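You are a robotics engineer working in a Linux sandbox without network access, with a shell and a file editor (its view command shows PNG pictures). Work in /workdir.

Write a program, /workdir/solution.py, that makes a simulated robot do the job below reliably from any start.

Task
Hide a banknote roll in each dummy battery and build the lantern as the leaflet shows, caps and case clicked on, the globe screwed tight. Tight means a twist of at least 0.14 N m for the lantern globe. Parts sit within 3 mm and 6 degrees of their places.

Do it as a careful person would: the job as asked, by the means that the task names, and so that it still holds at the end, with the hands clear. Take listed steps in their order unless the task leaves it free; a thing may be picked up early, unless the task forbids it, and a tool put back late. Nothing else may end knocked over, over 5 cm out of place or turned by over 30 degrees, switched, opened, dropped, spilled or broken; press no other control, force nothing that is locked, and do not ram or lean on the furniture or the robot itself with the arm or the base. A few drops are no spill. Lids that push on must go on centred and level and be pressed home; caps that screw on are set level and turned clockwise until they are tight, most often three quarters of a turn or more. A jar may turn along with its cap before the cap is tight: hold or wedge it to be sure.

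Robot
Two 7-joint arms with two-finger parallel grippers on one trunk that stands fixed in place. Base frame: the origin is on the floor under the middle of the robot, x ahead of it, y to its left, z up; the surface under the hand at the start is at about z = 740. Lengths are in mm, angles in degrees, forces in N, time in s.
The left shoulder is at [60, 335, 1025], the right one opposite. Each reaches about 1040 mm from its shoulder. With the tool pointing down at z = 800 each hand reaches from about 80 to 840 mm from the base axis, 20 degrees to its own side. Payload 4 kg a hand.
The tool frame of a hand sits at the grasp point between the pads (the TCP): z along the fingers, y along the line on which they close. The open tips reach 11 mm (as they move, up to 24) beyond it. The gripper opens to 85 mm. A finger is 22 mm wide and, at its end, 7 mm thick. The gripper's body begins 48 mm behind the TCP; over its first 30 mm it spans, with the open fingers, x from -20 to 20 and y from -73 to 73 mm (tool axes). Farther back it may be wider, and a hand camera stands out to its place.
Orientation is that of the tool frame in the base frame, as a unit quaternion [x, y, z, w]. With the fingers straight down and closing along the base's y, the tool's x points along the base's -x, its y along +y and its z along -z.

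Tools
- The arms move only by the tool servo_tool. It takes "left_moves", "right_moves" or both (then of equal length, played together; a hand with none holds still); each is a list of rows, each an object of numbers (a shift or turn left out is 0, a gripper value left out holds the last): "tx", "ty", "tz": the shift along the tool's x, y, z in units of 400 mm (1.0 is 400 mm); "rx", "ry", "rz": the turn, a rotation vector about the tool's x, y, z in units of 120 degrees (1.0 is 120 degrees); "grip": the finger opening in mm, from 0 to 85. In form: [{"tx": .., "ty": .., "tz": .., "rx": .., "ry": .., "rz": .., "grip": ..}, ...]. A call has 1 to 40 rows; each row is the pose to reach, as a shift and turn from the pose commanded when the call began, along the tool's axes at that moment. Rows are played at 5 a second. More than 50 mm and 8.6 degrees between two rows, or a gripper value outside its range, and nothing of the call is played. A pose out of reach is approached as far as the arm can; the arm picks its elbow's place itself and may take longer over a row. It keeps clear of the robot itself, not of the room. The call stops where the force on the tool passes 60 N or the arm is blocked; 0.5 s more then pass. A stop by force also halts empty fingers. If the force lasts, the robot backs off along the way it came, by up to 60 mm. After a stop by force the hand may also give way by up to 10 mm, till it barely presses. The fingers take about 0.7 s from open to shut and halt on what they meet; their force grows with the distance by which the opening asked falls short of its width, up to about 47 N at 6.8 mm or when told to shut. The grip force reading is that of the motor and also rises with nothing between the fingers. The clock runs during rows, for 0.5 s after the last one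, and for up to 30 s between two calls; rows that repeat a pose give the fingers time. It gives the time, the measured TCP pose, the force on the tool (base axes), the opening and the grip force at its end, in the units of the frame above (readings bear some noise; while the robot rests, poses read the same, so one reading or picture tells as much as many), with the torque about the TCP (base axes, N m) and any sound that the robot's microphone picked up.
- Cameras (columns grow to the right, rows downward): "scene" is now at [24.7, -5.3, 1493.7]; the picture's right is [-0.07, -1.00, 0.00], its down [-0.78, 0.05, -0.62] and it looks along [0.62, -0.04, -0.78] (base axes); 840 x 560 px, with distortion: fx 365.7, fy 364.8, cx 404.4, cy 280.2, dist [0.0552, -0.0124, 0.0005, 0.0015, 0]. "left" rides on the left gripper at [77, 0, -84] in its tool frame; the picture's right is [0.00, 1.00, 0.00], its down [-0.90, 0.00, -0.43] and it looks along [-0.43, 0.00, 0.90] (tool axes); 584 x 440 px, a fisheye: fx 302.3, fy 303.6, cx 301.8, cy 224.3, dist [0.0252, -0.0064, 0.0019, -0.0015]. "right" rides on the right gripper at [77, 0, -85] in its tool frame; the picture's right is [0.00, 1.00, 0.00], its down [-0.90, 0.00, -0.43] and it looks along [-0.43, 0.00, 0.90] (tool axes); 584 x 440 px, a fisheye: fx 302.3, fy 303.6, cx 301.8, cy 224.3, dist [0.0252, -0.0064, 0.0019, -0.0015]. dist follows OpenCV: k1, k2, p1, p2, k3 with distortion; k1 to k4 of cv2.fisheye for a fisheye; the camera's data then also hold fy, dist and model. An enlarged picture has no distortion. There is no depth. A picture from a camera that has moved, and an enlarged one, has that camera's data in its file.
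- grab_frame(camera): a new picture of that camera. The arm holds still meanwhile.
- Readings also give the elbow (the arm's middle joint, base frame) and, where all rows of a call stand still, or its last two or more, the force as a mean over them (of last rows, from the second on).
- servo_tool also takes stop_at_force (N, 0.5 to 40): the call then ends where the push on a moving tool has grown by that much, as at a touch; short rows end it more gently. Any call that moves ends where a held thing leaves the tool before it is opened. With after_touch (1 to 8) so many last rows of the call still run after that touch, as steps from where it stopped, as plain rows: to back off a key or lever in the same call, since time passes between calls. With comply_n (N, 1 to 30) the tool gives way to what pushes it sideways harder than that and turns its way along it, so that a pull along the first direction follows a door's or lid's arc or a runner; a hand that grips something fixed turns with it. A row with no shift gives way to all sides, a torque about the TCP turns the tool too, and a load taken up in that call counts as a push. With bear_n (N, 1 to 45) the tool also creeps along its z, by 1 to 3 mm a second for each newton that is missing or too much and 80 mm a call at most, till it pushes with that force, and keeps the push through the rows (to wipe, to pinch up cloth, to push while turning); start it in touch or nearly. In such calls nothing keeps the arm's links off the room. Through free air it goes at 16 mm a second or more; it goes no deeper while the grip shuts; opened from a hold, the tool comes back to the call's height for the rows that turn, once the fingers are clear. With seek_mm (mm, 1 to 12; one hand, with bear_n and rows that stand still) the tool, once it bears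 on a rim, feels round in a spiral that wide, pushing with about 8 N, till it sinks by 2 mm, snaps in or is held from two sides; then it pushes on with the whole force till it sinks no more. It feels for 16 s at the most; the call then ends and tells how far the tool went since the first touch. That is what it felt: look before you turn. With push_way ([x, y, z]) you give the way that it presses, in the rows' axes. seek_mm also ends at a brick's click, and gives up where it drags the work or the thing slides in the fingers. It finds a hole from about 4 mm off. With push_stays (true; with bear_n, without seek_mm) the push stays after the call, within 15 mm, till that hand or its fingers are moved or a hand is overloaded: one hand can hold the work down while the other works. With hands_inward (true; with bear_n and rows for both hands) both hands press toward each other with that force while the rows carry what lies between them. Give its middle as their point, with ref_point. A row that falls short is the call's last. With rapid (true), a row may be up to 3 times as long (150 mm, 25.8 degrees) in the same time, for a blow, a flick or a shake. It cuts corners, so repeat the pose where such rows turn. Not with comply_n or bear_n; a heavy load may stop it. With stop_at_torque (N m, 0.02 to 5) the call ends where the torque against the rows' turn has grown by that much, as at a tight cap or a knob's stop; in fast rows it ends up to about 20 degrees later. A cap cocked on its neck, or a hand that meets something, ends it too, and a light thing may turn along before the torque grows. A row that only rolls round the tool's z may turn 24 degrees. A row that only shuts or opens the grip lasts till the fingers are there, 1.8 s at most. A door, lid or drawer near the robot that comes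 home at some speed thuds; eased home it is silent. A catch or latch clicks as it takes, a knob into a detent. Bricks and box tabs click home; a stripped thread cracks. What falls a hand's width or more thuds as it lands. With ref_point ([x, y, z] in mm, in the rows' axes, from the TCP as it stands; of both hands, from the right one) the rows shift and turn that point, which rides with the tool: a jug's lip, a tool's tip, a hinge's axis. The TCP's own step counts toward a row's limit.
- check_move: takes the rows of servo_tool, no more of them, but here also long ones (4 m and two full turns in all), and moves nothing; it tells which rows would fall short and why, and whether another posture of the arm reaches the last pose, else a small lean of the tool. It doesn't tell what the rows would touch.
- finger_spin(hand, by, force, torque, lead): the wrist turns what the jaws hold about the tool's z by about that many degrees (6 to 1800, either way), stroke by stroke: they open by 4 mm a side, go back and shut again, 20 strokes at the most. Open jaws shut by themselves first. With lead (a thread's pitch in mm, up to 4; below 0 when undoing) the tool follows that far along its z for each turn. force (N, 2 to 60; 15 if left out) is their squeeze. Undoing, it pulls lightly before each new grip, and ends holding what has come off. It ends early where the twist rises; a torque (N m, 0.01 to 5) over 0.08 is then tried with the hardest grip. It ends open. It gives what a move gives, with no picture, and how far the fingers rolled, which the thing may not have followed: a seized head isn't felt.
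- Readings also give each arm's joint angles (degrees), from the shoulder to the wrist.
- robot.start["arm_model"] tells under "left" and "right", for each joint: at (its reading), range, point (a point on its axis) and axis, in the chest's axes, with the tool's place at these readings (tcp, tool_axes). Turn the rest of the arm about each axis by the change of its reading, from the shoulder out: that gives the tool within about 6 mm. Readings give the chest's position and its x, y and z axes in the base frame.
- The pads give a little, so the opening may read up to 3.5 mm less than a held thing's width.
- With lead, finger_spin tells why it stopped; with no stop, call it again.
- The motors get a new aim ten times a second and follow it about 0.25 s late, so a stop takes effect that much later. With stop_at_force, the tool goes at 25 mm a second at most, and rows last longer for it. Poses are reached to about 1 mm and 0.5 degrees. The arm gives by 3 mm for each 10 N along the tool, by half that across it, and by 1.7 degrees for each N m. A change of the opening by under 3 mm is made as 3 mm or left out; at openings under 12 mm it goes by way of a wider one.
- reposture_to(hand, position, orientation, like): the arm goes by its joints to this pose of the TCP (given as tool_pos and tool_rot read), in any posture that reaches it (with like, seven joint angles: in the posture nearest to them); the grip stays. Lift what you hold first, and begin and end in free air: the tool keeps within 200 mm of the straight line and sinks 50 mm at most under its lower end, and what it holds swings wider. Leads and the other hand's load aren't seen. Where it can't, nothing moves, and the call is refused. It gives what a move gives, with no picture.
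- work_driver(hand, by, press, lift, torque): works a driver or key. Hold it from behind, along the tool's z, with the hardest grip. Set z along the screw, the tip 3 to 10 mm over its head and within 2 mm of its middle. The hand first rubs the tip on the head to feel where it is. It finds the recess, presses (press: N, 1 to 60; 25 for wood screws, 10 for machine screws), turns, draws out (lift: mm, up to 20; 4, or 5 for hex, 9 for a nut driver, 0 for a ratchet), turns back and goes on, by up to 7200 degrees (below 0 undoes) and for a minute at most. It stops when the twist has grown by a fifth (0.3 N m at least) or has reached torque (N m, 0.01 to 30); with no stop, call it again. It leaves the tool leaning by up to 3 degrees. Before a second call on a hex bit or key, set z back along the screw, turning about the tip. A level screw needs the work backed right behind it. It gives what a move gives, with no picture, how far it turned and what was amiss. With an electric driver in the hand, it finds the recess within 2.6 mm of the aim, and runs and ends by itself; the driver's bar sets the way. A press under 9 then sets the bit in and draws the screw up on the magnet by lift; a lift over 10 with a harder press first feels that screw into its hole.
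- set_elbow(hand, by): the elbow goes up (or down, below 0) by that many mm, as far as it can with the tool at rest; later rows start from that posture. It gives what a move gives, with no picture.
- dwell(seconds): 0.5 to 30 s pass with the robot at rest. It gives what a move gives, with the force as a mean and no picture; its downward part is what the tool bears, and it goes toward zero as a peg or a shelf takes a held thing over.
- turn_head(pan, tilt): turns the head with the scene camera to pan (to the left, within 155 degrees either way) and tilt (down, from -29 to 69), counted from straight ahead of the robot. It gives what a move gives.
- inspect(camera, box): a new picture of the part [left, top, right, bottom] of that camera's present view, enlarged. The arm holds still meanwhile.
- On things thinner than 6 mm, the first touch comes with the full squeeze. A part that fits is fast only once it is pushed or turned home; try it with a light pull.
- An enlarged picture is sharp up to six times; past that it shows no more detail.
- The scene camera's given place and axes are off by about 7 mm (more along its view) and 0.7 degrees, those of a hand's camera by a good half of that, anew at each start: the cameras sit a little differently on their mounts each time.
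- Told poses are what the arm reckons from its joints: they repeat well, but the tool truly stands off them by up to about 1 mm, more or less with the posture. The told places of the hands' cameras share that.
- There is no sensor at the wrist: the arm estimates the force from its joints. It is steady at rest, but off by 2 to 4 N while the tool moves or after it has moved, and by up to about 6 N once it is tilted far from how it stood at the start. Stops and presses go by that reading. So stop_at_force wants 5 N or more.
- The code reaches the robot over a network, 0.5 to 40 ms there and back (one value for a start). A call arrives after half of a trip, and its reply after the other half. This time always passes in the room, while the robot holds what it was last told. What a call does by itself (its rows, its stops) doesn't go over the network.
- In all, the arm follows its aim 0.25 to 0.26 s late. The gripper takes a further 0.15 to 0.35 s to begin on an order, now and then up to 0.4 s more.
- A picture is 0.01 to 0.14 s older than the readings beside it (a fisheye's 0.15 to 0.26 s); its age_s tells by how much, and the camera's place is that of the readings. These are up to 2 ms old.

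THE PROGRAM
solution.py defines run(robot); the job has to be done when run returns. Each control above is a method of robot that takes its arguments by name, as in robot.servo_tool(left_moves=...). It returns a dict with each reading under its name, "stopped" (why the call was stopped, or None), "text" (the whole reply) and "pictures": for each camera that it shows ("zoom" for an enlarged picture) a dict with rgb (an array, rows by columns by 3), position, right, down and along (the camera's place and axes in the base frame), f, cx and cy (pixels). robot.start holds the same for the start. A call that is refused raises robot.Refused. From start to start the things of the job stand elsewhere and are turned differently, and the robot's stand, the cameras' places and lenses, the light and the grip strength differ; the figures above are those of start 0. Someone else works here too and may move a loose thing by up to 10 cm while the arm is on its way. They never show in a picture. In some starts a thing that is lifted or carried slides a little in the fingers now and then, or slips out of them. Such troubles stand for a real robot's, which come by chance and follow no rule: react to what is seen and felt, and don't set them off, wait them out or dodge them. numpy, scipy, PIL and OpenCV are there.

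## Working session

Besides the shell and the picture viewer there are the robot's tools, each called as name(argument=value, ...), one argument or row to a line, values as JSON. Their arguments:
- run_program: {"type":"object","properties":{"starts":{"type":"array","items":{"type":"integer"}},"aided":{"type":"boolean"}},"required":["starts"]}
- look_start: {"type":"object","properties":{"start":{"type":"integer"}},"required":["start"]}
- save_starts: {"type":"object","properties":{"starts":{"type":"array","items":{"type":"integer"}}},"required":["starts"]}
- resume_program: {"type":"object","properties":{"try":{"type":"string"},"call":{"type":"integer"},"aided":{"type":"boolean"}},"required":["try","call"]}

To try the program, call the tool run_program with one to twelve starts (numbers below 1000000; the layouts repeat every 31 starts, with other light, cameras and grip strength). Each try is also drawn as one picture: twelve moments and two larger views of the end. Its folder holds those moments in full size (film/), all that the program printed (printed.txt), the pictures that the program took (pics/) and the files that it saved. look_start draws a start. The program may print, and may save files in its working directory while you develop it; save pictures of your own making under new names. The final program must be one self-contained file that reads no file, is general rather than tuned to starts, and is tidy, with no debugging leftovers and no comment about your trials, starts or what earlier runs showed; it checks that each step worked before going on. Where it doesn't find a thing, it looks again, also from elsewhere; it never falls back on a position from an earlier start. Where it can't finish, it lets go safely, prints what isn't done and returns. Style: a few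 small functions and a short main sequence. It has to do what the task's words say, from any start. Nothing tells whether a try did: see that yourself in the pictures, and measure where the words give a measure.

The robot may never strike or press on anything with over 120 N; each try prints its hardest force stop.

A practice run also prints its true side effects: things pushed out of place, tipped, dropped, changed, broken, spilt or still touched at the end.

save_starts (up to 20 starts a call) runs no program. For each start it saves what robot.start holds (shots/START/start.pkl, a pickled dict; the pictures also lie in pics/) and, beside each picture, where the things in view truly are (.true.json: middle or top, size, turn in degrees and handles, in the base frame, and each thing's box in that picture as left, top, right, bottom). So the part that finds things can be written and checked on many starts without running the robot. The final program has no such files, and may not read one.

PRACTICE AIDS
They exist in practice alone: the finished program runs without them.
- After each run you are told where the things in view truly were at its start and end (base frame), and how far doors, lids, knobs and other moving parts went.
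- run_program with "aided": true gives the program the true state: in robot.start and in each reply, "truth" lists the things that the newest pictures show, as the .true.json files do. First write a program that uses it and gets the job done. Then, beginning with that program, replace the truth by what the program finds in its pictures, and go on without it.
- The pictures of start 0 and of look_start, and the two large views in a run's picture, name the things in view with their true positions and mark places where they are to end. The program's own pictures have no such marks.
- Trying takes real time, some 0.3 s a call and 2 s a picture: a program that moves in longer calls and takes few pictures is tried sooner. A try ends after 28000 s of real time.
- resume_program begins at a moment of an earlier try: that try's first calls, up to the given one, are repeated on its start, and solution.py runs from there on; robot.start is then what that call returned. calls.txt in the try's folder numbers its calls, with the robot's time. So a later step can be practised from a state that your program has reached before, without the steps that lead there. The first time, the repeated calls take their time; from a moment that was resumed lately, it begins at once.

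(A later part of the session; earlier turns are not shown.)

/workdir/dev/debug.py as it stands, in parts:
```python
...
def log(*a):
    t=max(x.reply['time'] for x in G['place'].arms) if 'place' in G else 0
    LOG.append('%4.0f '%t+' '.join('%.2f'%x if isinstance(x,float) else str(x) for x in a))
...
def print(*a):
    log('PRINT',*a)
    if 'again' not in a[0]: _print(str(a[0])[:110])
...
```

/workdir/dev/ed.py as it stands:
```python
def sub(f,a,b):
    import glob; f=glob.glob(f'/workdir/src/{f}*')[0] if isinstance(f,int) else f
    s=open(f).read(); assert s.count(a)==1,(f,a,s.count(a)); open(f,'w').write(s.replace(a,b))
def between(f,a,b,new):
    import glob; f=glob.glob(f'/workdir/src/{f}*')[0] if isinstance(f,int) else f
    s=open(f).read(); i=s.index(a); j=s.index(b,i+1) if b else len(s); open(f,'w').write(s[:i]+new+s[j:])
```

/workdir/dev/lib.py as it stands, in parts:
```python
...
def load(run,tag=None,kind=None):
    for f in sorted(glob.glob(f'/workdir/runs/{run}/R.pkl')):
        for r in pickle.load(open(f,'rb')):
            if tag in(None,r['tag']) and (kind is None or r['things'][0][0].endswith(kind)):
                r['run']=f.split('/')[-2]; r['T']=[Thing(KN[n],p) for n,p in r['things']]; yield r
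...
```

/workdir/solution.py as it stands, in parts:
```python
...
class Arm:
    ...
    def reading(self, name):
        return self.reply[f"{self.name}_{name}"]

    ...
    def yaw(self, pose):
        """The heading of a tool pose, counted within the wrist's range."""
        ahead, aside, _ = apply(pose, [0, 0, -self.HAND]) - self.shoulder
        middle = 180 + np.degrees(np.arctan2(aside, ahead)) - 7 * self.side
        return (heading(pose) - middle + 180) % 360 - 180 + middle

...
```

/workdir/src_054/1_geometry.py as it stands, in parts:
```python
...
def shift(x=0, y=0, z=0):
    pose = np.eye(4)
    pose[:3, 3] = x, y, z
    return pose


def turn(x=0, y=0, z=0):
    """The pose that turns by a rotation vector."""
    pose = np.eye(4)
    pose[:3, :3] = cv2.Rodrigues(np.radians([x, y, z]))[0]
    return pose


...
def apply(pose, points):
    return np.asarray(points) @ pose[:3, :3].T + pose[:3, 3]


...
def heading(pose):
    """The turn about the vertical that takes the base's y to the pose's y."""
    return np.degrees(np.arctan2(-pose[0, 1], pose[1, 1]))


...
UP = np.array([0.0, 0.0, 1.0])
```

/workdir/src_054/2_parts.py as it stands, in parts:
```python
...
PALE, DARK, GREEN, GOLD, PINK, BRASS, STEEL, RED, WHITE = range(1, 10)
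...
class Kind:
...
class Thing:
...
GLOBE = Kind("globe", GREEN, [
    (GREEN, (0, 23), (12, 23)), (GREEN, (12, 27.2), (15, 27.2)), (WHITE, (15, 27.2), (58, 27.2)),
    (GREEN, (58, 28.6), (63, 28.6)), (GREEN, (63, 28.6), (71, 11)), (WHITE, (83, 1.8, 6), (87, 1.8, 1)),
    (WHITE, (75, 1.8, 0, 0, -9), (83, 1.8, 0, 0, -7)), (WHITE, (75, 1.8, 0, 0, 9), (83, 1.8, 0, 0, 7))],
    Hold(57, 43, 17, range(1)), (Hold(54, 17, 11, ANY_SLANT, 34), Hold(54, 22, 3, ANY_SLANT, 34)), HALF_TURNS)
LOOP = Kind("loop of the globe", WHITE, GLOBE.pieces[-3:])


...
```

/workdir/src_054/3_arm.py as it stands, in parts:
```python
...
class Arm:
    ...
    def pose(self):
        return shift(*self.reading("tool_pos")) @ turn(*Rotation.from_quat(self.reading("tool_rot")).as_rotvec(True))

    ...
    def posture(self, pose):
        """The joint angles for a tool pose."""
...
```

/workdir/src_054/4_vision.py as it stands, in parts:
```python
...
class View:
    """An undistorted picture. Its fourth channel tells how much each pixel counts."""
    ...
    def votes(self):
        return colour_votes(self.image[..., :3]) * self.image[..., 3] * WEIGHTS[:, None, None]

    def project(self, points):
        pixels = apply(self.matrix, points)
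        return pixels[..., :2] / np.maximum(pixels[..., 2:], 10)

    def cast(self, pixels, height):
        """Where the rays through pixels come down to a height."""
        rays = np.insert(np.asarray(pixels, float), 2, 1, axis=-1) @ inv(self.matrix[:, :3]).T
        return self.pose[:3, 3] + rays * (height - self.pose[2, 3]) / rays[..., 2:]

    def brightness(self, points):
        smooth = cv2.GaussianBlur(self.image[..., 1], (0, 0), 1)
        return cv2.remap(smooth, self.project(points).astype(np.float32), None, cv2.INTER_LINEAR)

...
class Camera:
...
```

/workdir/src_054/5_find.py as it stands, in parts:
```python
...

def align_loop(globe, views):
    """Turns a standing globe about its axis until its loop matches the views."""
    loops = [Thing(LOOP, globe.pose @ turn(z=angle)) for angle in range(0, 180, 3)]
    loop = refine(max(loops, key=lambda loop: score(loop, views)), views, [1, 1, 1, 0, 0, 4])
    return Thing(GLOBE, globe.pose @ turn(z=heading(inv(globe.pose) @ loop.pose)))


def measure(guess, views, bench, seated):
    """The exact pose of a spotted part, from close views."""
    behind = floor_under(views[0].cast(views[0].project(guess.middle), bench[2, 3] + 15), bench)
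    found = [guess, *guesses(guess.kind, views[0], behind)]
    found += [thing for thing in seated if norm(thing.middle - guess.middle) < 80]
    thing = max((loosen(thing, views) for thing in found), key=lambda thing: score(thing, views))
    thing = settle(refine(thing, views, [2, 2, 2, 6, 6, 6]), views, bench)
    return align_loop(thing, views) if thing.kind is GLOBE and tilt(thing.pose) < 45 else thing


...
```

View /workdir/pics/m.png

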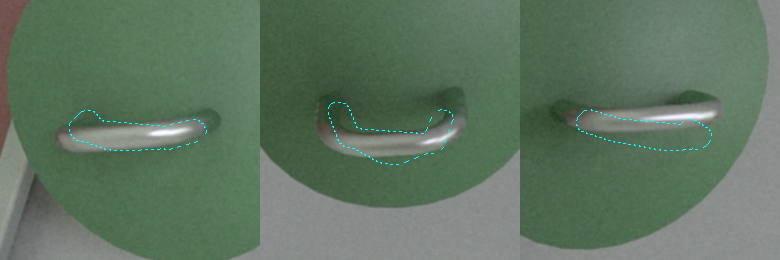

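```bash
cd /workdir && cat > dev/tg.py <<'E'
exec(open('/workdir/dev/lib.py').read())
D,W,P=pickle.load(open('/tmp/G.pkl','rb'))
def pca(globe,views,col,thr,sign=1):
    def within(view,pixels,height,radius):
        centre=apply(globe.pose,height*UP); return norm(view.cast(pixels,centre[2])-centre,axis=1)<radius
    S=np.zeros((2,2))
    for view in views:
        px=np.argwhere(sign*view.votes[col]>thr)[:,::-1]
        px=px[within(view,px,84,16)&within(view,px,63,25)]
        if len(px)>2: S+=np.cov(view.cast(px,globe.pose[2,3]+84)[:,:2].T)
    a=np.degrees(np.arctan2(2*S[0,1],S[0,0]-S[1,1]))/2
    return a-90
M={'old':lambda g,v:heading(align_loop(g,v).pose),'white':lambda g,v:pca(g,v,WHITE,0),'notgreen':lambda g,v:pca(g,v,GREEN,0,-1),'pale':lambda g,v:pca(g,v,PALE,0),'w-.9':lambda g,v:pca(g,v,WHITE,-.9)}
for k,f in M.items():
    e=np.array([(f(Thing(GLOBE,p),[View(*v) for v in V])-y+90)%180-90 for _,V,p,y in D])
    print(k,'mean %.1f sd %.1f'%(e.mean(),e.std()),np.sort(np.abs(e))[-5:],D[np.abs(e).argmax()][0],'602: %.1f'%(f(Thing(GLOBE,P),[View(*v) for v in W])%180))
E
python3 dev/tg.py
```

```text
old mean 0.1 sd 1.0 [1.93 2.04 2.14 2.3  2.59] 037_start81 602: 115.8
white mean 0.6 sd 4.4 [ 9.93 10.12 10.79 10.83 12.77] 030_start5 602: 126.4
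notgreen mean 0.1 sd 1.1 [2.11 2.23 2.57 4.7  4.73] 041_start139 602: 123.8
pale mean 0.4 sd 1.3 [3.04 3.28 3.31 3.45 3.69] 041_start139 602: 125.5
w-.9 mean 1.6 sd 6.8 [11.25 11.93 12.05 13.76 18.71] 030_start19 602: 127.0
```

```bash
cd /workdir && python3 - <<'E'
s=open('dev/tg.py').read()
i=s.index("M={"); j=s.index("for k,f")
s=s[:i]+'''def rel(globe,views,pct,R=15):
    spread=np.zeros((2,2))
    disc=np.array([(x,y,84) for x,y in product(np.arange(-R,R+.1,.5),repeat=2) if np.hypot(x,y)<=R])
    for view in views:
        pixels=view.project(apply(globe.pose,disc))
        roof=apply(globe.pose,63*UP)
        ok=norm(view.cast(pixels,roof[2])-roof,axis=1)<26
        red,green,_,_=cv2.remap(cv2.blur(view.image,(3,3)),np.float32([pixels[ok]]),None,cv2.INTER_LINEAR)[0].T+4
        w=red/green
        spread+=np.cov(disc[ok][w>np.percentile(w,pct),:2].T)
    return heading(globe.pose)+np.degrees(np.arctan2(2*spread[0,1],spread[0,0]-spread[1,1]))/2-90
def half(globe,views,fr,R=15):
    spread=np.zeros((2,2))
    disc=np.array([(x,y,84) for x,y in product(np.arange(-R,R+.1,.5),repeat=2) if np.hypot(x,y)<=R])
    for view in views:
        pixels=view.project(apply(globe.pose,disc))
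        roof=apply(globe.pose,63*UP)
        ok=norm(view.cast(pixels,roof[2])-roof,axis=1)<25
        red,green,_,_=cv2.remap(cv2.blur(view.image,(3,3)),np.float32([pixels[ok]]),None,cv2.INTER_LINEAR)[0].T+4
        w=red/green
        spread+=np.cov(disc[ok][w>np.percentile(w,[50,98])@[1-fr,fr],:2].T)
    return heading(globe.pose)+np.degrees(np.arctan2(2*spread[0,1],spread[0,0]-spread[1,1]))/2-90
M={**{'pct%d'%p:(lambda g,v,p=p:rel(g,v,p)) for p in (90,93)},**{'half%.1f'%p:(lambda g,v,p=p:half(g,v,p)) for p in (.3,.4,.5,.6)}}
'''+s[j:]
open('dev/tg.py','w').write(s)
E
python3 dev/tg.py
```

```text
pct90 mean 0.4 sd 1.0 [2.1  2.22 2.27 2.31 2.32] 037_start41 602: 122.0
pct93 mean 0.5 sd 1.6 [2.81 3.11 3.57 4.67 4.93] 037_start41 602: 121.1
half0.3 mean 0.7 sd 4.0 [7.29 7.51 8.4  8.59 9.2 ] 030_start3 602: 125.1
half0.4 mean -0.2 sd 1.5 [3.43 3.55 4.38 5.29 7.05] 042_start77 602: 123.8
half0.5 mean 0.2 sd 0.5 [1.12 1.14 1.2  1.22 1.31] 030_start17 602: 123.9
half0.6 mean 0.2 sd 0.6 [1.17 1.2  1.32 1.48 1.62] 030_start17 602: 123.7
```

```bash
cd /workdir && python3 - <<'E'
exec(open('dev/ed.py').read())
sub(4,'''    def brightness(self, points):
        smooth = cv2.GaussianBlur(self.image[..., 1], (0, 0), 1)''','''    def brightness(self, points, channel=1):
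        smooth = cv2.GaussianBlur(self.image[..., channel], (0, 0), 1)''')
sub(2,'''LOOP = Kind("loop of the globe", WHITE, GLOBE.pieces[-3:])\n''','')
between(5,'def align_loop(','def measure(','''def align_loop(globe, views):
    """Turns a standing globe about its axis to suit its loop, which shows as a grey bar on the green roof."""
    disc = np.array([(x, y, 84) for x, y in product(np.arange(-15, 15.5, 0.5), repeat=2) if np.hypot(x, y) <= 15])
    points, roof, spread = apply(globe.pose, disc), apply(globe.pose, 63 * UP), 0
    for view in views:
        red, green = (view.brightness(points[None], channel)[0] + 4 for channel in (0, 1))
        on_roof = norm(view.cast(view.project(points), roof[2]) - roof, axis=1) < 25
        greyness = np.where(on_roof, red / green, np.median(red / green))
        bar = greyness > np.percentile(greyness, [50, 98]) @ [0.45, 0.55]
        spread += np.cov(disc.T, aweights=bar + 1e-9)
    angle = np.degrees(np.arctan2(2 * spread[0, 1], spread[0, 0] - spread[1, 1])) / 2
    return Thing(GLOBE, globe.pose @ turn(z=angle - 90))


''')
s=open('dev/tg.py').read()
i=s.index("def rel"); j=s.index("for k,f")
open('dev/tg.py','w').write(s[:i]+"M={'new':lambda g,v:heading(align_loop(g,v).pose)}\n"+s[j:]+"print(heading(align_loop(Thing(GLOBE,shift(300,0,0)@P),[View(*v) for v in W]).pose))\n")
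E
python3 -W error dev/tg.py 2>&1 | grep -v -i -E 'resource|unclosed|exec\(|traceback|file "|pickle|for f in'; grep -n LOOP src/*.py; awk 'length>120' src/*.py
```

```text
Exception ignored in: <_io.FileIO name='/workdir/dev/lib.py' mode='rb' closefd=True>
Exception ignored in: <_io.FileIO name='/workdir/src/1_geometry.py' mode='rb' closefd=True>
Exception ignored in: <_io.FileIO name='/workdir/src/2_parts.py' mode='rb' closefd=True>
Exception ignored in: <_io.FileIO name='/workdir/src/3_arm.py' mode='rb' closefd=True>
Exception ignored in: <_io.FileIO name='/workdir/src/4_vision.py' mode='rb' closefd=True>
Exception ignored in: <_io.FileIO name='/workdir/src/5_find.py' mode='rb' closefd=True>
Exception ignored in: <_io.FileIO name='/workdir/src/6_plan.py' mode='rb' closefd=True>
Exception ignored in: <_io.FileIO name='/workdir/src/7_cell.py' mode='rb' closefd=True>
Exception ignored in: <_io.FileIO name='/workdir/src/8_job.py' mode='rb' closefd=True>
Exception ignored in: <_io.FileIO name='/tmp/G.pkl' mode='rb' closefd=True>
new mean 0.2 sd 0.6 [1.08 1.19 1.2  1.32 1.53] 030_start17 602: 123.8
25.114466664384715
```

```bash
cd /workdir && cat src/*.py > solution.py && python3 - <<'E'
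import ast,re
s=open('solution.py').read(); t=ast.parse(s)
names=[n.name for n in ast.walk(t) if isinstance(n,(ast.FunctionDef,ast.ClassDef))]+[x.id for n in t.body if isinstance(n,ast.Assign) for x in ast.walk(n.targets[0]) if isinstance(x,ast.Name)]+[a.asname or a.name for n in t.body if isinstance(n,(ast.Import,ast.ImportFrom)) for a in n.names]
print([n for n in names if len(re.findall(r'\b'+n+r'\b',s))<2])
E
diff final_055.py solution.py | grep -c '^[<>]'
```

```text
['run']
20
```

run_program(
  starts=[3100,4031,5024,6018,7012,8005,9000,10024,11017,12011,13004,14029],
)

```text
start 3100: the program ran to its end; ended at 891 s after 549 calls; force stops 0; side effects: none; picture: runs/057_start3100/film.png
truly, at the start (base frame, mm): dummy battery middle [608.0, -81.0, 777.0], turned 168.0 degrees; pink banknote roll middle [727.0, 34.0, 780.0], turned -28.0 degrees; dummy battery middle [730.0, 96.0, 777.0], turned -22.0 degrees; pink banknote roll middle [723.0, 194.0, 780.0], turned 87.0 degrees; battery cap middle [503.0, 94.0, 755.0], turned 64.0 degrees; battery cap middle [721.0, 299.0, 759.0], turned 12.0 degrees; lantern case middle [743.0, -64.0, 771.0], turned 143.0 degrees; lantern globe middle [629.0, -200.0, 776.0], turned -76.0 degrees; lantern foot middle [658.0, 50.0, 765.0], turned -90.0 degrees; red parts board middle [648.0, 50.0, 748.0], turned -90.0 degrees
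truly, at the end (base frame, mm): dummy battery middle [658.0, 30.0, 789.0], turned 158.0 degrees; dummy battery middle [658.0, 69.0, 789.0], turned -30.0 degrees; pink banknote roll middle [657.0, 69.0, 795.0], turned 86.0 degrees; battery cap middle [658.0, 69.0, 823.0], turned 121.0 degrees; battery cap middle [658.0, 30.0, 823.0], turned 0.0 degrees; lantern case middle [658.0, 50.0, 818.0], turned 90.0 degrees; lantern globe middle [658.0, 50.0, 884.0], turned 85.0 degrees
The lantern is built.

start 4031: the program ran to its end; ended at 972 s after 593 calls; force stops 0; side effects: none; picture: runs/057_start4031/film.png
truly, at the start (base frame, mm): dummy battery middle [732.0, 126.0, 777.0], turned -143.0 degrees; pink banknote roll middle [631.0, -174.0, 780.0], turned 41.0 degrees; dummy battery middle [624.0, 44.0, 777.0], turned -106.0 degrees; pink banknote roll middle [753.0, -83.0, 780.0], turned -134.0 degrees; battery cap middle [546.0, 215.0, 759.0], turned -29.0 degrees; battery cap middle [718.0, 241.0, 756.0], turned -87.0 degrees; lantern case middle [717.0, -174.0, 771.0], turned 73.0 degrees; lantern globe middle [523.0, -33.0, 775.0], turned 145.0 degrees; lantern foot middle [658.0, -50.0, 765.0], turned -90.0 degrees; red parts board middle [648.0, -50.0, 748.0], turned -90.0 degrees
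truly, at the end (base frame, mm): dummy battery middle [658.0, -70.0, 789.0], turned -146.0 degrees; pink banknote roll middle [657.0, -31.0, 795.0], turned 34.0 degrees; dummy battery middle [657.0, -31.0, 789.0], turned -110.0 degrees; pink banknote roll middle [658.0, -71.0, 795.0], turned -143.0 degrees; battery cap middle [657.0, -31.0, 823.0], turned -73.0 degrees; battery cap middle [658.0, -70.0, 823.0], turned 142.0 degrees; lantern case middle [658.0, -51.0, 818.0], turned -90.0 degrees; lantern globe middle [658.0, -51.0, 884.0], turned 91.0 degrees
Trying again: the battery has moved.
The lantern is built.

start 5024: the program ran to its end; ended at 1017 s after 650 calls; force stops 0; side effects: none; picture: runs/057_start5024/film.png
truly, at the start (base frame, mm): dummy battery middle [709.0, 34.0, 777.0], turned 158.0 degrees; pink banknote roll middle [590.0, -292.0, 780.0], turned -154.0 degrees; dummy battery middle [708.0, -72.0, 777.0], turned -60.0 degrees; pink banknote roll middle [686.0, -17.0, 780.0], turned -111.0 degrees; battery cap middle [533.0, 187.0, 757.0], turned -3.0 degrees; battery cap middle [499.0, -103.0, 759.0], turned 89.0 degrees; lantern case middle [555.0, -225.0, 771.0], turned 4.0 degrees; lantern globe middle [487.0, -39.0, 776.0], turned 8.0 degrees; lantern foot middle [608.0, -100.0, 765.0], turned -90.0 degrees; red parts board middle [598.0, -100.0, 748.0], turned -90.0 degrees; lantern leaflet middle [864.0, -98.0, 873.0], turned -89.0 degrees
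truly, at the end (base frame, mm): pink banknote roll middle [607.0, -120.0, 795.0], turned -153.0 degrees; dummy battery middle [607.0, -81.0, 789.0], turned -70.0 degrees; pink banknote roll middle [607.0, -81.0, 795.0], turned -113.0 degrees; battery cap middle [607.0, -81.0, 823.0], turned 151.0 degrees; battery cap middle [607.0, -120.0, 823.0], turned 76.0 degrees; lantern case middle [608.0, -100.0, 818.0], turned 90.0 degrees; lantern globe middle [608.0, -100.0, 884.0], turned -90.0 degrees
Trying again: the globe has moved.
Trying again: the globe has moved.
Trying again: the globe has moved.
The lantern is built.

start 6018: the program ran to its end; ended at 879 s after 563 calls; force stops 0; side effects: none; picture: runs/057_start6018/film.png
truly, at the start (base frame, mm): dummy battery middle [669.0, 107.0, 777.0], turned -132.0 degrees; pink banknote roll middle [683.0, 56.0, 780.0], turned -168.0 degrees; dummy battery middle [677.0, 183.0, 777.0], turned -147.0 degrees; pink banknote roll middle [566.0, 143.0, 780.0], turned 39.0 degrees; battery cap middle [495.0, 229.0, 759.0], turned 40.0 degrees; battery cap middle [645.0, 279.0, 759.0], turned -143.0 degrees; lantern case middle [669.0, -129.0, 771.0], turned -23.0 degrees; lantern globe middle [328.0, -148.0, 768.0], turned 20.0 degrees; lantern foot middle [608.0, 0.0, 765.0], turned -90.0 degrees; red parts board middle [598.0, 0.0, 748.0], turned -90.0 degrees
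truly, at the end (base frame, mm): dummy battery middle [608.0, 19.0, 789.0], turned -132.0 degrees; pink banknote roll middle [607.0, 18.0, 795.0], turned -164.0 degrees; dummy battery middle [608.0, -19.0, 789.0], turned -157.0 degrees; pink banknote roll middle [608.0, -19.0, 795.0], turned 24.0 degrees; battery cap middle [608.0, 19.0, 823.0], turned 27.0 degrees; battery cap middle [608.0, -19.0, 823.0], turned -155.0 degrees; lantern case middle [608.0, 0.0, 818.0], turned -91.0 degrees; lantern globe middle [608.0, 0.0, 884.0], turned -90.0 degrees
The lantern is built.

start 7012: the program ran to its end; ended at 917 s after 577 calls; force stops 0; side effects: none; picture: runs/057_start7012/film.png
truly, at the start (base frame, mm): dummy battery middle [741.0, 68.0, 777.0], turned 59.0 degrees; pink banknote roll middle [760.0, -111.0, 780.0], turned -117.0 degrees; dummy battery middle [682.0, 53.0, 777.0], turned 148.0 degrees; pink banknote roll middle [666.0, 123.0, 780.0], turned -72.0 degrees; battery cap middle [648.0, 206.0, 759.0], turned 113.0 degrees; battery cap middle [509.0, 148.0, 756.0], turned -111.0 degrees; lantern case middle [638.0, -162.0, 771.0], turned 112.0 degrees; lantern globe middle [581.0, -284.0, 776.0], turned 8.0 degrees; lantern foot middle [658.0, -50.0, 765.0], turned -90.0 degrees; red parts board middle [648.0, -50.0, 748.0], turned -90.0 degrees
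truly, at the end (base frame, mm): dummy battery middle [658.0, -70.0, 789.0], turned 17.0 degrees; pink banknote roll middle [657.0, -69.0, 795.0], turned -119.0 degrees; dummy battery middle [658.0, -31.0, 789.0], turned 139.0 degrees; pink banknote roll middle [658.0, -31.0, 795.0], turned -70.0 degrees; battery cap middle [658.0, -70.0, 823.0], turned 132.0 degrees; battery cap middle [658.0, -31.0, 823.0], turned -23.0 degrees; lantern case middle [658.0, -50.0, 818.0], turned 90.0 degrees; lantern globe middle [658.0, -50.0, 884.0], turned 91.0 degrees
Trying again: stopped (left hand): the arm was blocked (upper arm on something outside); the commanded pose is now the measured one.
The lantern is built.

start 8005: the program ran to its end; ended at 970 s after 614 calls; force stops 0; side effects: none; picture: runs/057_start8005/film.png
truly, at the start (base frame, mm): dummy battery middle [608.0, 75.0, 777.0], turned -94.0 degrees; pink banknote roll middle [660.0, 40.0, 780.0], turned 31.0 degrees; dummy battery middle [718.0, 150.0, 777.0], turned -90.0 degrees; pink banknote roll middle [756.0, 70.0, 780.0], turned 163.0 degrees; battery cap middle [721.0, 244.0, 755.0], turned -19.0 degrees; battery cap middle [581.0, 243.0, 755.0], turned -94.0 degrees; lantern case middle [727.0, -257.0, 771.0], turned -65.0 degrees; lantern globe middle [532.0, -127.0, 775.0], turned 91.0 degrees; lantern foot middle [658.0, -50.0, 765.0], turned -90.0 degrees; red parts board middle [648.0, -50.0, 748.0], turned -90.0 degrees
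truly, at the end (base frame, mm): dummy battery middle [658.0, -29.0, 789.0], turned -104.0 degrees; pink banknote roll middle [658.0, -29.0, 795.0], turned 24.0 degrees; dummy battery middle [658.0, -69.0, 789.0], turned -105.0 degrees; battery cap middle [658.0, -69.0, 823.0], turned -157.0 degrees; battery cap middle [658.0, -29.0, 823.0], turned -140.0 degrees; lantern case middle [658.0, -49.0, 818.0], turned -90.0 degrees; lantern globe middle [658.0, -49.0, 884.0], turned 90.0 degrees
Trying again: a part has slipped out of the fingers.
The lantern is built.

start 9000: the program ran to its end; ended at 1084 s after 709 calls; force stops 0; side effects: none; picture: runs/057_start9000/film.png
truly, at the start (base frame, mm): dummy battery middle [692.0, -127.0, 777.0], turned -26.0 degrees; pink banknote roll middle [704.0, -72.0, 780.0], turned -25.0 degrees; dummy battery middle [677.0, 11.0, 777.0], turned -44.0 degrees; pink banknote roll middle [583.0, -8.0, 780.0], turned -164.0 degrees; battery cap middle [493.0, -171.0, 759.0], turned -40.0 degrees; battery cap middle [675.0, 149.0, 759.0], turned 91.0 degrees; lantern case middle [632.0, -259.0, 771.0], turned -18.0 degrees; lantern globe middle [519.0, 14.0, 776.0], turned 151.0 degrees; lantern foot middle [608.0, -100.0, 765.0], turned -90.0 degrees; red parts board middle [598.0, -100.0, 748.0], turned -90.0 degrees
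truly, at the end (base frame, mm): pink banknote roll middle [608.0, -119.0, 795.0], turned -28.0 degrees; dummy battery middle [607.0, -80.0, 789.0], turned -48.0 degrees; pink banknote roll middle [607.0, -80.0, 795.0], turned -162.0 degrees; battery cap middle [609.0, -119.0, 823.0], turned -26.0 degrees; battery cap middle [607.0, -80.0, 823.0], turned 90.0 degrees; lantern case middle [608.0, -100.0, 818.0], turned 91.0 degrees; lantern globe middle [608.0, -100.0, 884.0], turned 89.0 degrees
Trying again: a part has slipped out of the fingers.
Trying again: the globe has moved.
Trying again: a part has slipped out of the fingers.
The lantern is built.

start 10024: the program ran to its end; ended at 1379 s after 1009 calls; force stops 0; side effects: none; picture: runs/057_start10024/film.png
truly, at the start (base frame, mm): dummy battery middle [686.0, 37.0, 777.0], turned -13.0 degrees; pink banknote roll middle [556.0, 217.0, 780.0], turned -1.0 degrees; dummy battery middle [683.0, -22.0, 777.0], turned 75.0 degrees; pink banknote roll middle [690.0, 203.0, 780.0], turned 142.0 degrees; battery cap middle [484.0, 27.0, 759.0], turned -79.0 degrees; battery cap middle [477.0, 292.0, 755.0], turned 25.0 degrees; lantern case middle [656.0, -188.0, 771.0], turned 85.0 degrees; lantern globe middle [507.0, -97.0, 776.0], turned -4.0 degrees; lantern foot middle [608.0, 0.0, 765.0], turned -90.0 degrees; red parts board middle [598.0, 0.0, 748.0], turned -90.0 degrees
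truly, at the end (base frame, mm): dummy battery middle [609.0, 19.0, 789.0], turned -21.0 degrees; pink banknote roll middle [609.0, -19.0, 795.0], turned 3.0 degrees; dummy battery middle [609.0, -20.0, 789.0], turned 63.0 degrees; pink banknote roll middle [609.0, 18.0, 795.0], turned 138.0 degrees; battery cap middle [609.0, 19.0, 823.0], turned -87.0 degrees; battery cap middle [609.0, -20.0, 823.0], turned 164.0 degrees; lantern case middle [529.0, -160.0, 806.0], turned 179.0 degrees; lantern globe middle [508.0, -93.0, 776.0], turned 75.0 degrees; lantern foot middle [609.0, 0.0, 765.0], turned -90.0 degrees; red parts board middle [598.0, 0.0, 748.0], turned -90.0 degrees; lantern leaflet middle [861.0, -22.0, 873.0], turned -94.0 degrees
Trying again: a part has slipped out of the fingers.
Stopped: too many attempts failed. Not fitted: case, globe.

start 11017: the program ran to its end; ended at 894 s after 556 calls; force stops 0; side effects: none; picture: runs/057_start11017/film.png
truly, at the start (base frame, mm): dummy battery middle [711.0, 97.0, 777.0], turned -21.0 degrees; pink banknote roll middle [619.0, 203.0, 780.0], turned -99.0 degrees; dummy battery middle [696.0, 243.0, 777.0], turned 150.0 degrees; pink banknote roll middle [593.0, 250.0, 780.0], turned -90.0 degrees; battery cap middle [469.0, -37.0, 759.0], turned 105.0 degrees; battery cap middle [526.0, -67.0, 759.0], turned 175.0 degrees; lantern case middle [566.0, -137.0, 771.0], turned 124.0 degrees; lantern globe middle [486.0, 33.0, 776.0], turned 124.0 degrees; lantern foot middle [608.0, 50.0, 765.0], turned -90.0 degrees; red parts board middle [598.0, 50.0, 748.0], turned -90.0 degrees
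truly, at the end (base frame, mm): dummy battery middle [608.0, 69.0, 789.0], turned -6.0 degrees; pink banknote roll middle [607.0, 68.0, 795.0], turned -99.0 degrees; dummy battery middle [608.0, 30.0, 789.0], turned 146.0 degrees; pink banknote roll middle [607.0, 29.0, 795.0], turned -100.0 degrees; battery cap middle [608.0, 69.0, 823.0], turned 117.0 degrees; battery cap middle [608.0, 30.0, 823.0], turned 159.0 degrees; lantern case middle [608.0, 50.0, 818.0], turned -90.0 degrees; lantern globe middle [608.0, 50.0, 884.0], turned 90.0 degrees
The lantern is built.

start 12011: the program ran to its end; ended at 900 s after 559 calls; force stops 0; side effects: none; picture: runs/057_start12011/film.png
truly, at the start (base frame, mm): dummy battery middle [680.0, 183.0, 777.0], turned -77.0 degrees; pink banknote roll middle [735.0, 80.0, 780.0], turned -25.0 degrees; dummy battery middle [718.0, 250.0, 777.0], turned -90.0 degrees; pink banknote roll middle [643.0, 250.0, 780.0], turned -90.0 degrees; battery cap middle [568.0, -50.0, 759.0], turned -122.0 degrees; battery cap middle [541.0, 273.0, 759.0], turned 77.0 degrees; lantern case middle [684.0, -77.0, 771.0], turned -61.0 degrees; lantern globe middle [604.0, -211.0, 776.0], turned -2.0 degrees; lantern foot middle [658.0, 50.0, 765.0], turned -90.0 degrees; red parts board middle [648.0, 50.0, 748.0], turned -90.0 degrees
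truly, at the end (base frame, mm): dummy battery middle [658.0, 69.0, 789.0], turned -61.0 degrees; pink banknote roll middle [659.0, 70.0, 795.0], turned -20.0 degrees; dummy battery middle [658.0, 30.0, 789.0], turned -159.0 degrees; pink banknote roll middle [658.0, 30.0, 795.0], turned -92.0 degrees; battery cap middle [658.0, 30.0, 823.0], turned -107.0 degrees; battery cap middle [658.0, 69.0, 823.0], turned 90.0 degrees; lantern case middle [658.0, 50.0, 818.0], turned 91.0 degrees; lantern globe middle [658.0, 50.0, 884.0], turned 90.0 degrees
The lantern is built.

start 13004: the program ran to its end; ended at 931 s after 582 calls; force stops 0; side effects: none; picture: runs/057_start13004/film.png
truly, at the start (base frame, mm): dummy battery middle [632.0, -198.0, 777.0], turned -3.0 degrees; pink banknote roll middle [758.0, -129.0, 780.0], turned 13.0 degrees; dummy battery middle [603.0, 40.0, 777.0], turned 84.0 degrees; pink banknote roll middle [672.0, 94.0, 780.0], turned -63.0 degrees; battery cap middle [529.0, 33.0, 759.0], turned 28.0 degrees; battery cap middle [614.0, 154.0, 759.0], turned 60.0 degrees; lantern case middle [744.0, -223.0, 771.0], turned 33.0 degrees; lantern globe middle [659.0, -354.0, 776.0], turned -66.0 degrees; lantern foot middle [658.0, -100.0, 765.0], turned -90.0 degrees; red parts board middle [648.0, -100.0, 748.0], turned -90.0 degrees
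truly, at the end (base frame, mm): dummy battery middle [658.0, -120.0, 789.0], turned -13.0 degrees; pink banknote roll middle [657.0, -120.0, 795.0], turned 3.0 degrees; dummy battery middle [658.0, -80.0, 789.0], turned 97.0 degrees; pink banknote roll middle [657.0, -81.0, 795.0], turned -63.0 degrees; battery cap middle [658.0, -80.0, 823.0], turned 22.0 degrees; battery cap middle [658.0, -120.0, 823.0], turned 52.0 degrees; lantern case middle [658.0, -100.0, 818.0], turned -90.0 degrees; lantern globe middle [658.0, -100.0, 884.0], turned -90.0 degrees
Trying again: a part has slipped out of the fingers.
The lantern is built.

start 14029: the program ran to its end; ended at 911 s after 565 calls; force stops 0; side effects: none; picture: runs/057_start14029/film.png
truly, at the start (base frame, mm): dummy battery middle [609.0, -141.0, 777.0], turned 170.0 degrees; pink banknote roll middle [614.0, 45.0, 780.0], turned -122.0 degrees; dummy battery middle [711.0, 93.0, 777.0], turned 125.0 degrees; pink banknote roll middle [765.0, 128.0, 780.0], turned 146.0 degrees; battery cap middle [635.0, 194.0, 759.0], turned -154.0 degrees; battery cap middle [542.0, -14.0, 759.0], turned 156.0 degrees; lantern case middle [733.0, -177.0, 771.0], turned 26.0 degrees; lantern globe middle [556.0, -231.0, 776.0], turned -173.0 degrees; lantern foot middle [658.0, -50.0, 765.0], turned -90.0 degrees; red parts board middle [648.0, -50.0, 748.0], turned -90.0 degrees; lantern leaflet middle [907.0, -116.0, 873.0], turned -93.0 degrees
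truly, at the end (base frame, mm): dummy battery middle [658.0, -69.0, 789.0], turned 155.0 degrees; pink banknote roll middle [657.0, -30.0, 795.0], turned -123.0 degrees; dummy battery middle [657.0, -30.0, 789.0], turned 120.0 degrees; pink banknote roll middle [658.0, -69.0, 795.0], turned 139.0 degrees; battery cap middle [658.0, -69.0, 823.0], turned -158.0 degrees; battery cap middle [657.0, -30.0, 823.0], turned 147.0 degrees; lantern case middle [658.0, -50.0, 818.0], turned -91.0 degrees; lantern globe middle [658.0, -50.0, 884.0], turned 89.0 degrees
The lantern is built.
```

```bash
cd /workdir; cat > dev/seq.py <<'E'
import itertools,sys
d,a,b=sys.argv[1],float(sys.argv[2]),float(sys.argv[3])
L=[l.split() for l in open(f'runs/{d}/calls.txt') if l[0].isdigit()]
L=[l for l in L if a<float(l[1])<b]
print(' '.join((lambda g:('%s(%s@%s)'%(k[0].upper() if k!='set' else 'ELB',g[0][0],g[0][1].split('.')[0]) if k in('ins','rep','set') else k[0])+(str(len(g)) if len(g)>1 else ''))(list(g)) for k,g in itertools.groupby(L,key=lambda l:l[3][:3])))
E
grep -E 'set_elbow|reposture' runs/057_start7012/calls.txt | tr '\n' ';'; echo; grep -c set_elbow runs/05[457]*/calls.txt | sed 's/runs.05._start//; s/.calls.txt//' | tr '\n' ' '
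```

```text
3 2.2 s reposture_to;4 9.1 s reposture_to;5 10.6 s reposture_to;6 11.3 s reposture_to;20 17.6 s set_elbow;22 26.9 s reposture_to;23 27.7 s reposture_to;24 28.4 s reposture_to;25 29.1 s reposture_to;26 29.8 s reposture_to;75 77.6 s set_elbow;
26:0 27:1 28:1 29:2 30:1 114:0 222:3 233:0 313:2 411:0 505:0 51:1 53:1 602:1 83:1 10024:0 11017:0 12011:0 13004:2 14029:1 3100:0 4031:1 5024:3 6018:0 7012:2 8005:1 9000:2 
```

View /workdir/runs/057_start7012/film.png

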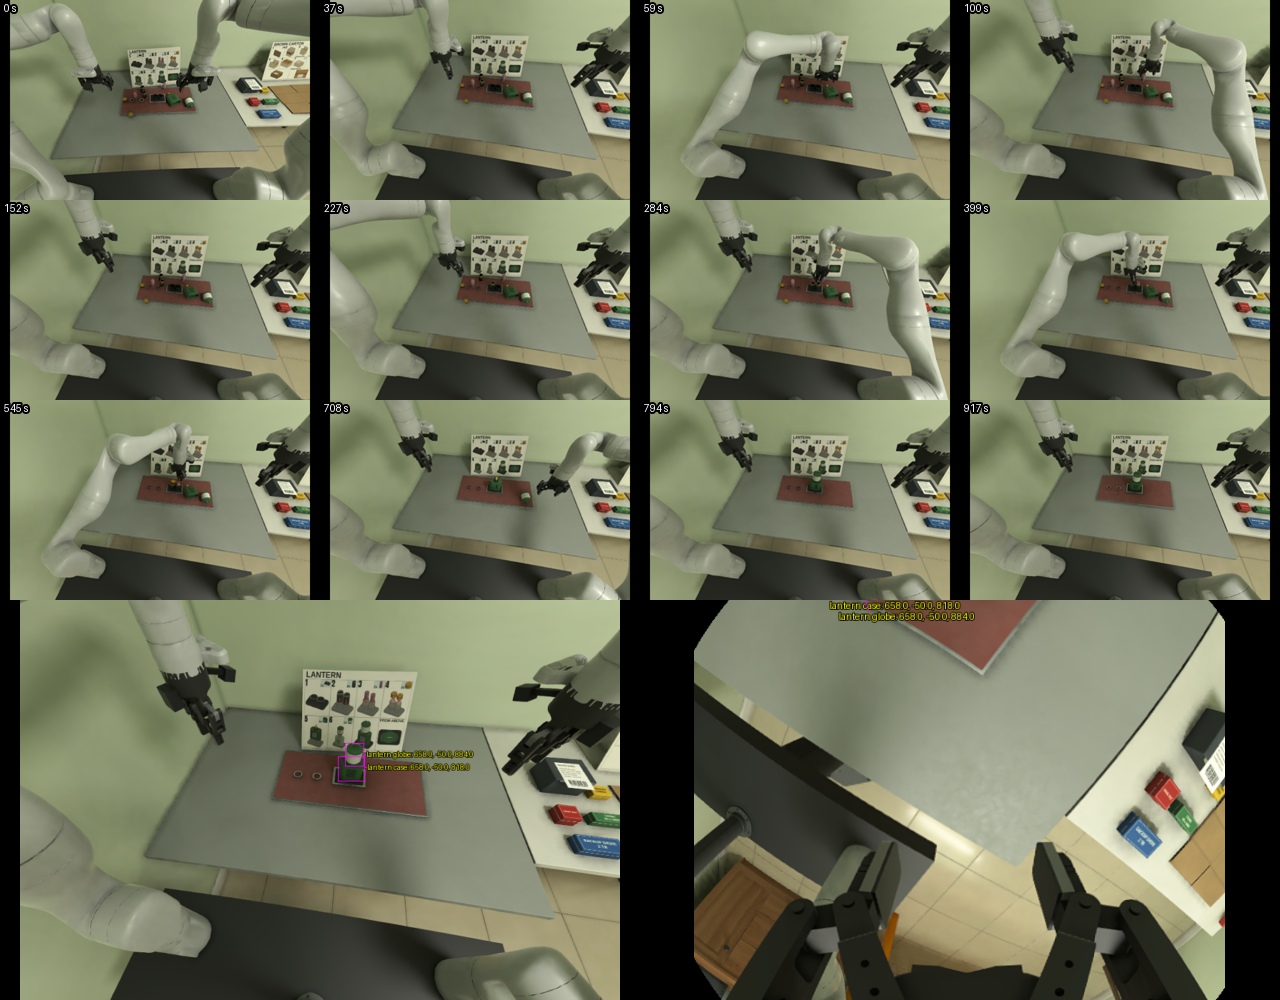

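```bash
cd /workdir && cp solution.py final_057.py && cat > dev/watch.py <<'E'

_call2=Arm.call
def _w(s,c,**k):
    _call2(s,c,**k)
    log('W #%d'%s.robot.n,s.name,c[:5],len(k.get(s.name+'_moves',[])),s.pose[:3,3].round(),'yaw %.0f'%s.yaw(s.pose),'elbow',np.round(s.reading('elbow')),np.round(s.reading('joint angles')),'wall %.0f'%s.wall)
    if s.reply['time']>LIMIT: raise RuntimeError('experiment only')
Arm.call=_w
_run2=run
def run(robot):
    _run2(robot); raise SystemExit('experiment only')
LIMIT=35
E
cat src/*.py dev/debug.py dev/watch.py > solution.py
```

```text
(no output)
```

run_program(
  starts=[7012],
  aided=true,
)

```text
start 7012: the program crashed; ended at 36 s after 34 calls; force stops 0; side effects: none; picture: runs/058_start7012/film.png
truly, at the start (base frame, mm): dummy battery middle [741.0, 68.0, 777.0], turned 59.0 degrees; pink banknote roll middle [760.0, -111.0, 780.0], turned -117.0 degrees; dummy battery middle [682.0, 53.0, 777.0], turned 148.0 degrees; pink banknote roll middle [666.0, 123.0, 780.0], turned -72.0 degrees; battery cap middle [648.0, 206.0, 759.0], turned 113.0 degrees; battery cap middle [509.0, 148.0, 756.0], turned -111.0 degrees; lantern case middle [638.0, -162.0, 771.0], turned 112.0 degrees; lantern globe middle [581.0, -284.0, 776.0], turned 8.0 degrees; lantern foot middle [658.0, -50.0, 765.0], turned -90.0 degrees; red parts board middle [648.0, -50.0, 748.0], turned -90.0 degrees
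truly, at the end (base frame, mm): dummy battery middle [741.0, 68.0, 777.0], turned 59.0 degrees; pink banknote roll middle [760.0, -111.0, 780.0], turned -117.0 degrees; dummy battery middle [682.0, 53.0, 777.0], turned 148.0 degrees; pink banknote roll middle [666.0, 123.0, 780.0], turned -72.0 degrees; battery cap middle [648.0, 206.0, 759.0], turned 113.0 degrees; battery cap middle [509.0, 148.0, 756.0], turned -111.0 degrees; lantern case middle [638.0, -162.0, 771.0], turned 112.0 degrees; lantern globe middle [581.0, -284.0, 776.0], turned 8.0 degrees
)
                              ^^^^^^^^^^^^^^^^^^^^^^^^^^^^^^^^^^^^^
RuntimeError: experiment only

experiment only
```

```bash
cd /workdir && cp final_057.py solution.py; head -24 runs/058_start7012/log.txt | sed 's/  */ /g' | cut -c1-330; cat dev/elb.py
```

```text
 2 W #3 left repos 0 [ 472. 285. 1110.] yaw 13 elbow [ 235. 541. 1344.] [128. -41. 73. 88. 44. 94. 118.] wall 500
 9 W #4 right repos 0 [ 430. -361. 1120.] yaw 215 elbow [ 121. -425. 1430.] [-52. 16. -64. 83. 14. 89. 25.] wall 500
 11 W #5 left repos 0 [ 469. 285. 1121.] yaw 14 elbow [ 207. 530. 1365.] [124. -37. 75. 88. 39. 91. 121.] wall 500
 12 W #6 right repos 0 [ 430. -360. 1120.] yaw 215 elbow [ 121. -425. 1430.] [-52. 16. -64. 83. 14. 89. 25.] wall 500
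 12 #12 check_move left hand would fall short: row 20, 21, 22, 23, 24, 25, 26, 27 (row 20: joint 1 at its end (1 is at the shoulder); short by 6.0 mm
 12 #13 check_move left hand would fall short: row 22, 23, 24, 25, 26, 27, 28, 29 (row 22: joint 1 at its end (1 is at the shoulder); short by 20.0 m
 12 #14 check_move left hand would fall short: row 22, 23, 24, 25, 26, 27, 28, 29 (row 22: joint 1 at its end (1 is at the shoulder); short by 9.0 mm
 12 #15 check_move left hand would fall short: row 21, 22, 23, 24, 25, 26, 27, 28, 29 (row 21: joint 1 at its end (1 is at the shoulder); short by 12
 12 #16 check_move left hand would fall short: row 20, 21, 22, 23, 24, 25, 26, 27, 28, 29 (row 20: joint 1 at its end (1 is at the shoulder); short b
 12 #17 check_move left hand would fall short: row 26, 27, 28, 29, 30, 31, 32, 33, 34, 35 (row 26: joint 1 at its end (1 is at the shoulder); short b
 12 #18 check_move left hand would fall short: row 18, 19, 20, 21 (row 18: joint 1 at its end (1 is at the shoulder); short by 32.0 mm and 0.0 degree
 12 TRAVEL left from [ 469.3 285.1 1120.6] [-22.2 170.1 -8.1] goal [668.6 -15.5 854.7] [-65.3 157.6 -18.5] at [ 469.3 285.1 1120.6] [-22.2 170.1 -8.1] [124.0, -36.9, 75.1, 88.1, 39.4, 91.1, 120.6]
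 12 PRINT Trying again: stopped (left hand): the arm was blocked (upper arm on something outside); the commanded pose is now the measured one.
 12 #19 servo_tool hardest press of base, trunk or arm so far: 40 N stops so far: 2
 16 W #19 left servo 1 [ 469. 285. 1121.] yaw 14 elbow [ 207. 530. 1365.] [124. -37. 75. 88. 39. 91. 121.] wall 577
 16 #20 set_elbow [114.0, 372.9, 1440.1] left hand out of reach, approached as far as the arm can: row 1 hardest press of base, trunk or arm so far: 40 N stops so far: 2
 18 W #20 left set_e 0 [ 469. 285. 1121.] yaw 14 elbow [ 114. 373. 1440.] [129. -10. 119. 88. 6. 78. 155.] wall 577
 18 #21 servo_tool hardest press of base, trunk or arm so far: 40 N stops so far: 2
 20 W #21 left servo 3 [ 469. 285. 1201.] yaw 14 elbow [ 121. 375. 1439.] [132. -11. 118. 72. 7. 92. 154.] wall 577
 28 W #22 left repos 0 [ 430. 301. 1120.] yaw 145 elbow [ 137. 413. 1430.] [-43. 16. -63. 83. 14. 90. 15.] wall 577
 29 W #23 left repos 0 [ 430. 300. 1120.] yaw 145 elbow [ 137. 413. 1430.] [-43. 16. -63. 83. 14. 90. 15.] wall 577
 30 W #24 right repos 0 [ 430. -360. 1120.] yaw 215 elbow [ 121. -425. 1430.] [-52. 16. -64. 83. 14. 89. 25.] wall 577
 30 W #25 left repos 0 [ 430. 300. 1120.] yaw 145 elbow [ 137. 413. 1430.] [-43. 16. -63. 83. 14. 90. 15.] wall 577
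 31 W #26 right repos 0 [ 430. -360. 1120.] yaw 215 elbow [ 121. -425. 1430.] [-52. 16. -64. 83. 14. 89. 25.] wall 577
import pickle,glob,sys,numpy as np
np.set_printoptions(precision=0,suppress=True,linewidth=170)
for f in sorted(glob.glob(f'runs/{sys.argv[1]}*/E.pkl')):
    E=pickle.load(open(f,'rb'))[4:]; o=f[5:-6]
    for s in 1,-1:
        A=np.array([[e[2][1]*s,e[4][0,1]*s,e[4][1,1]*s,*np.abs(e[3])] for e in E if e[0]==s]); d=A[:,0]-A[:,1]
        o+=' | elbow %.0f wrist %.0f dev %.0f..%.0f q %s'%(A[:,0].max(),A[:,2].max(),d.min(),d.max(),A[:,3:].max(0)[::2])
    print(o)
```

```bash
cd /workdir; ls shots | wc -l; cat > dev/fk.py <<'E'
exec(open('/workdir/dev/lib.py').read())
Camera.__init__=lambda *a:None
def fk(st,side,q):
    m=st['arm_model'][side]; T=np.eye(4); P=[]
    for j,a in zip(m['joints'],q):
        P.append(apply(T,j['point'])); T=T@shift(*j['point'])@turn(*np.array(j['axis'])*(a-j['at']))@shift(*-np.array(j['point']))
    return np.array(P+[apply(T,m['tcp'])])+st['chest position']
def starts():
    for f in sorted(glob.glob('/workdir/shots/*/start.pkl'),key=lambda f:int(f.split('/')[-2])):
        yield int(f.split('/')[-2]),pickle.load(open(f,'rb'))
E
python3 - <<'E'
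exec(open('/workdir/dev/fk.py').read())
s,st=next(starts()); print(str(st['arm_model']['left'])[:1100])
E
```

```text
100
{'at': [3.89, 16.25, -28.63, 84.28, 7.82, 81.41, 147.24], 'range': [[-175.0, 175.0], [-126.0, 126.0], [-175.0, 175.0], [2.0, 145.0], [-175.0, 175.0], [-117.0, 117.0], [-175.0, 175.0]], 'point': [[60.0, 330.0, -128.4], [60.4, 335.4, 0.0], [119.5, 337.7, 202.0], [175.0, 328.4, 404.8], [345.1, 211.6, 374.7], [433.1, 154.8, 358.9], [433.1, 154.7, 191.4]], 'axis': [[0.0, 0.0, -1.0], [0.0678, 0.9977, 0.0], [0.2792, -0.019, 0.9601], [0.5185, 0.8445, -0.1341], [0.832, -0.5344, -0.1488], [0.5405, 0.8414, 0.0004], [0.0007, 0.0001, -1.0]], 'slides': [False, False, False, False, False, False, False], 'tcp': [433.2, 154.7, 49.4], 'tool_axes': [[-1.0, -0.0008, -0.0007], [-0.0008, 1.0, 0.0001], [0.0007, 0.0001, -1.0]]}
```

```bash
cd /workdir && python3 - <<'E'
s=open('dev/fk.py').read()
a=s.index("    for j,a in zip"); b=s.index("    return np.array(P+")
s=s[:a]+'''    for p,ax,at,a in zip(np.array(m['point']),np.array(m['axis']),m['at'],q):
        P.append(apply(T,p)); T=T@shift(*p)@turn(*ax*(a-at))@shift(*-p)
'''+s[b:]
s+='''BY={0:50,1:-50,2:-100,3:-100,4:0,5:-100,6:-50,7:-50,8:0,9:50,10:-100,11:0,12:50,13:0,14:50,15:-100,16:0,17:-50,18:0,19:50,20:50,21:0,22:0,23:-50,24:-50,25:-100,26:100,27:-50,28:-50,29:-100,30:0}
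class R: start={}
'''
open('dev/fk.py','w').write(s)
E
cat > dev/sp.py <<'E'
exec(open('/workdir/dev/fk.py').read())
np.set_printoptions(precision=0)
n=0; A=[]
for s,st in starts():
    n+=1
    for side in 'left','right':
        a=Arm(R,side,[]); q0=np.array(st[side+'_joint angles']); q1=a.posture(a.home)
        P=np.array([fk(st,side,q0+t*(q1-q0)) for t in np.linspace(0,1,21)])
        y=(P[:,:,1]*a.side).max(); A.append([a.side,y,*q0,*st[side+'_tool_pos'],P[:,-1,2].min()])
        if y>(450 if side=='left' else 560) or q0[1]<0 or abs(q0[0])>100: print(s,side,q0,np.array(st[side+'_tool_pos']),'elb y %.0f'%st[side+'_elbow'][1],'max %.0f'%y,'wall',BY[s%31]+635)
A=np.array(A); print(n)
for sd in 1,-1: print(np.percentile(A[A[:,0]==sd,1:],[0,5,50,95,100],axis=0))
E
python3 dev/sp.py
```

```text
14 left [-36.  33. -64.  88.  30.  78. 149.] [ 498.  308. 1006.] elb y 471 max 471 wall 685
19 left [-34.  33. -68.  92.  31.  77. 141.] [ 475.  264. 1003.] elb y 462 max 461 wall 685
68 left [-31.  39. -74.  80.  37.  88. 140.] [ 515.  268. 1036.] elb y 475 max 475 wall 585
72 right [122. -39.  78.  93.  38.  95. 137.] [ 434. -327. 1076.] elb y -545 max 551 wall 535
74 left [138. -49.  83.  94.  48.  92. 124.] [ 473.  268. 1013.] elb y 531 max 572 wall 685
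81 left [-52.  42. -86.  82.  42.  93. 150.] [ 491.  390. 1055.] elb y 552 max 551 wall 685
105 left [138. -46.  82.  89.  46.  96. 127.] [ 472.  269. 1053.] elb y 521 max 559 wall 685
112 left [-51.  38. -90.  83.  38.  95. 145.] [ 464.  347. 1084.] elb y 532 max 532 wall 685
133 left [-46.  30. -76.  94.  30.  80. 146.] [ 449.  306. 1030.] elb y 485 max 485 wall 685
165 right [118. -34.  81.  92.  34.  94. 144.] [ 426. -338. 1092.] elb y -529 max 530 wall 535
100
[[ 407.  -52.  -49.  -90.   68.  -31.   69. -161.  408.   72.  986.  980.]
 [ 408.  -36.   13.  -74.   74.  -21.   73. -156.  421.   96.  996.  990.]
 [ 408.   -5.   25.  -35.   84.   14.   79.  146.  491.  210. 1036. 1034.]
 [ 475.   36.   35.   54.   92.   36.   89.  160.  535.  356. 1092. 1092.]
 [ 572.  138.   42.   83.   94.   48.   96.  163.  550.  390. 1094. 1094.]]
[[ 417.  -53.  -39.  -90.   69.  -27.   72. -158.  406. -376.  987.  985.]
 [ 417.  -44.   16.  -83.   75.    9.   74.  137.  419. -324.  993.  991.]
 [ 424.  -12.   31.  -48.   85.   22.   82.  142.  470. -188. 1050. 1050.]
 [ 502.   26.   35.  -13.   91.   34.   90.  145.  522. -103. 1092. 1092.]
 [ 551.  122.   38.   81.   93.   38.   95.  148.  562.  -44. 1096. 1096.]]
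```

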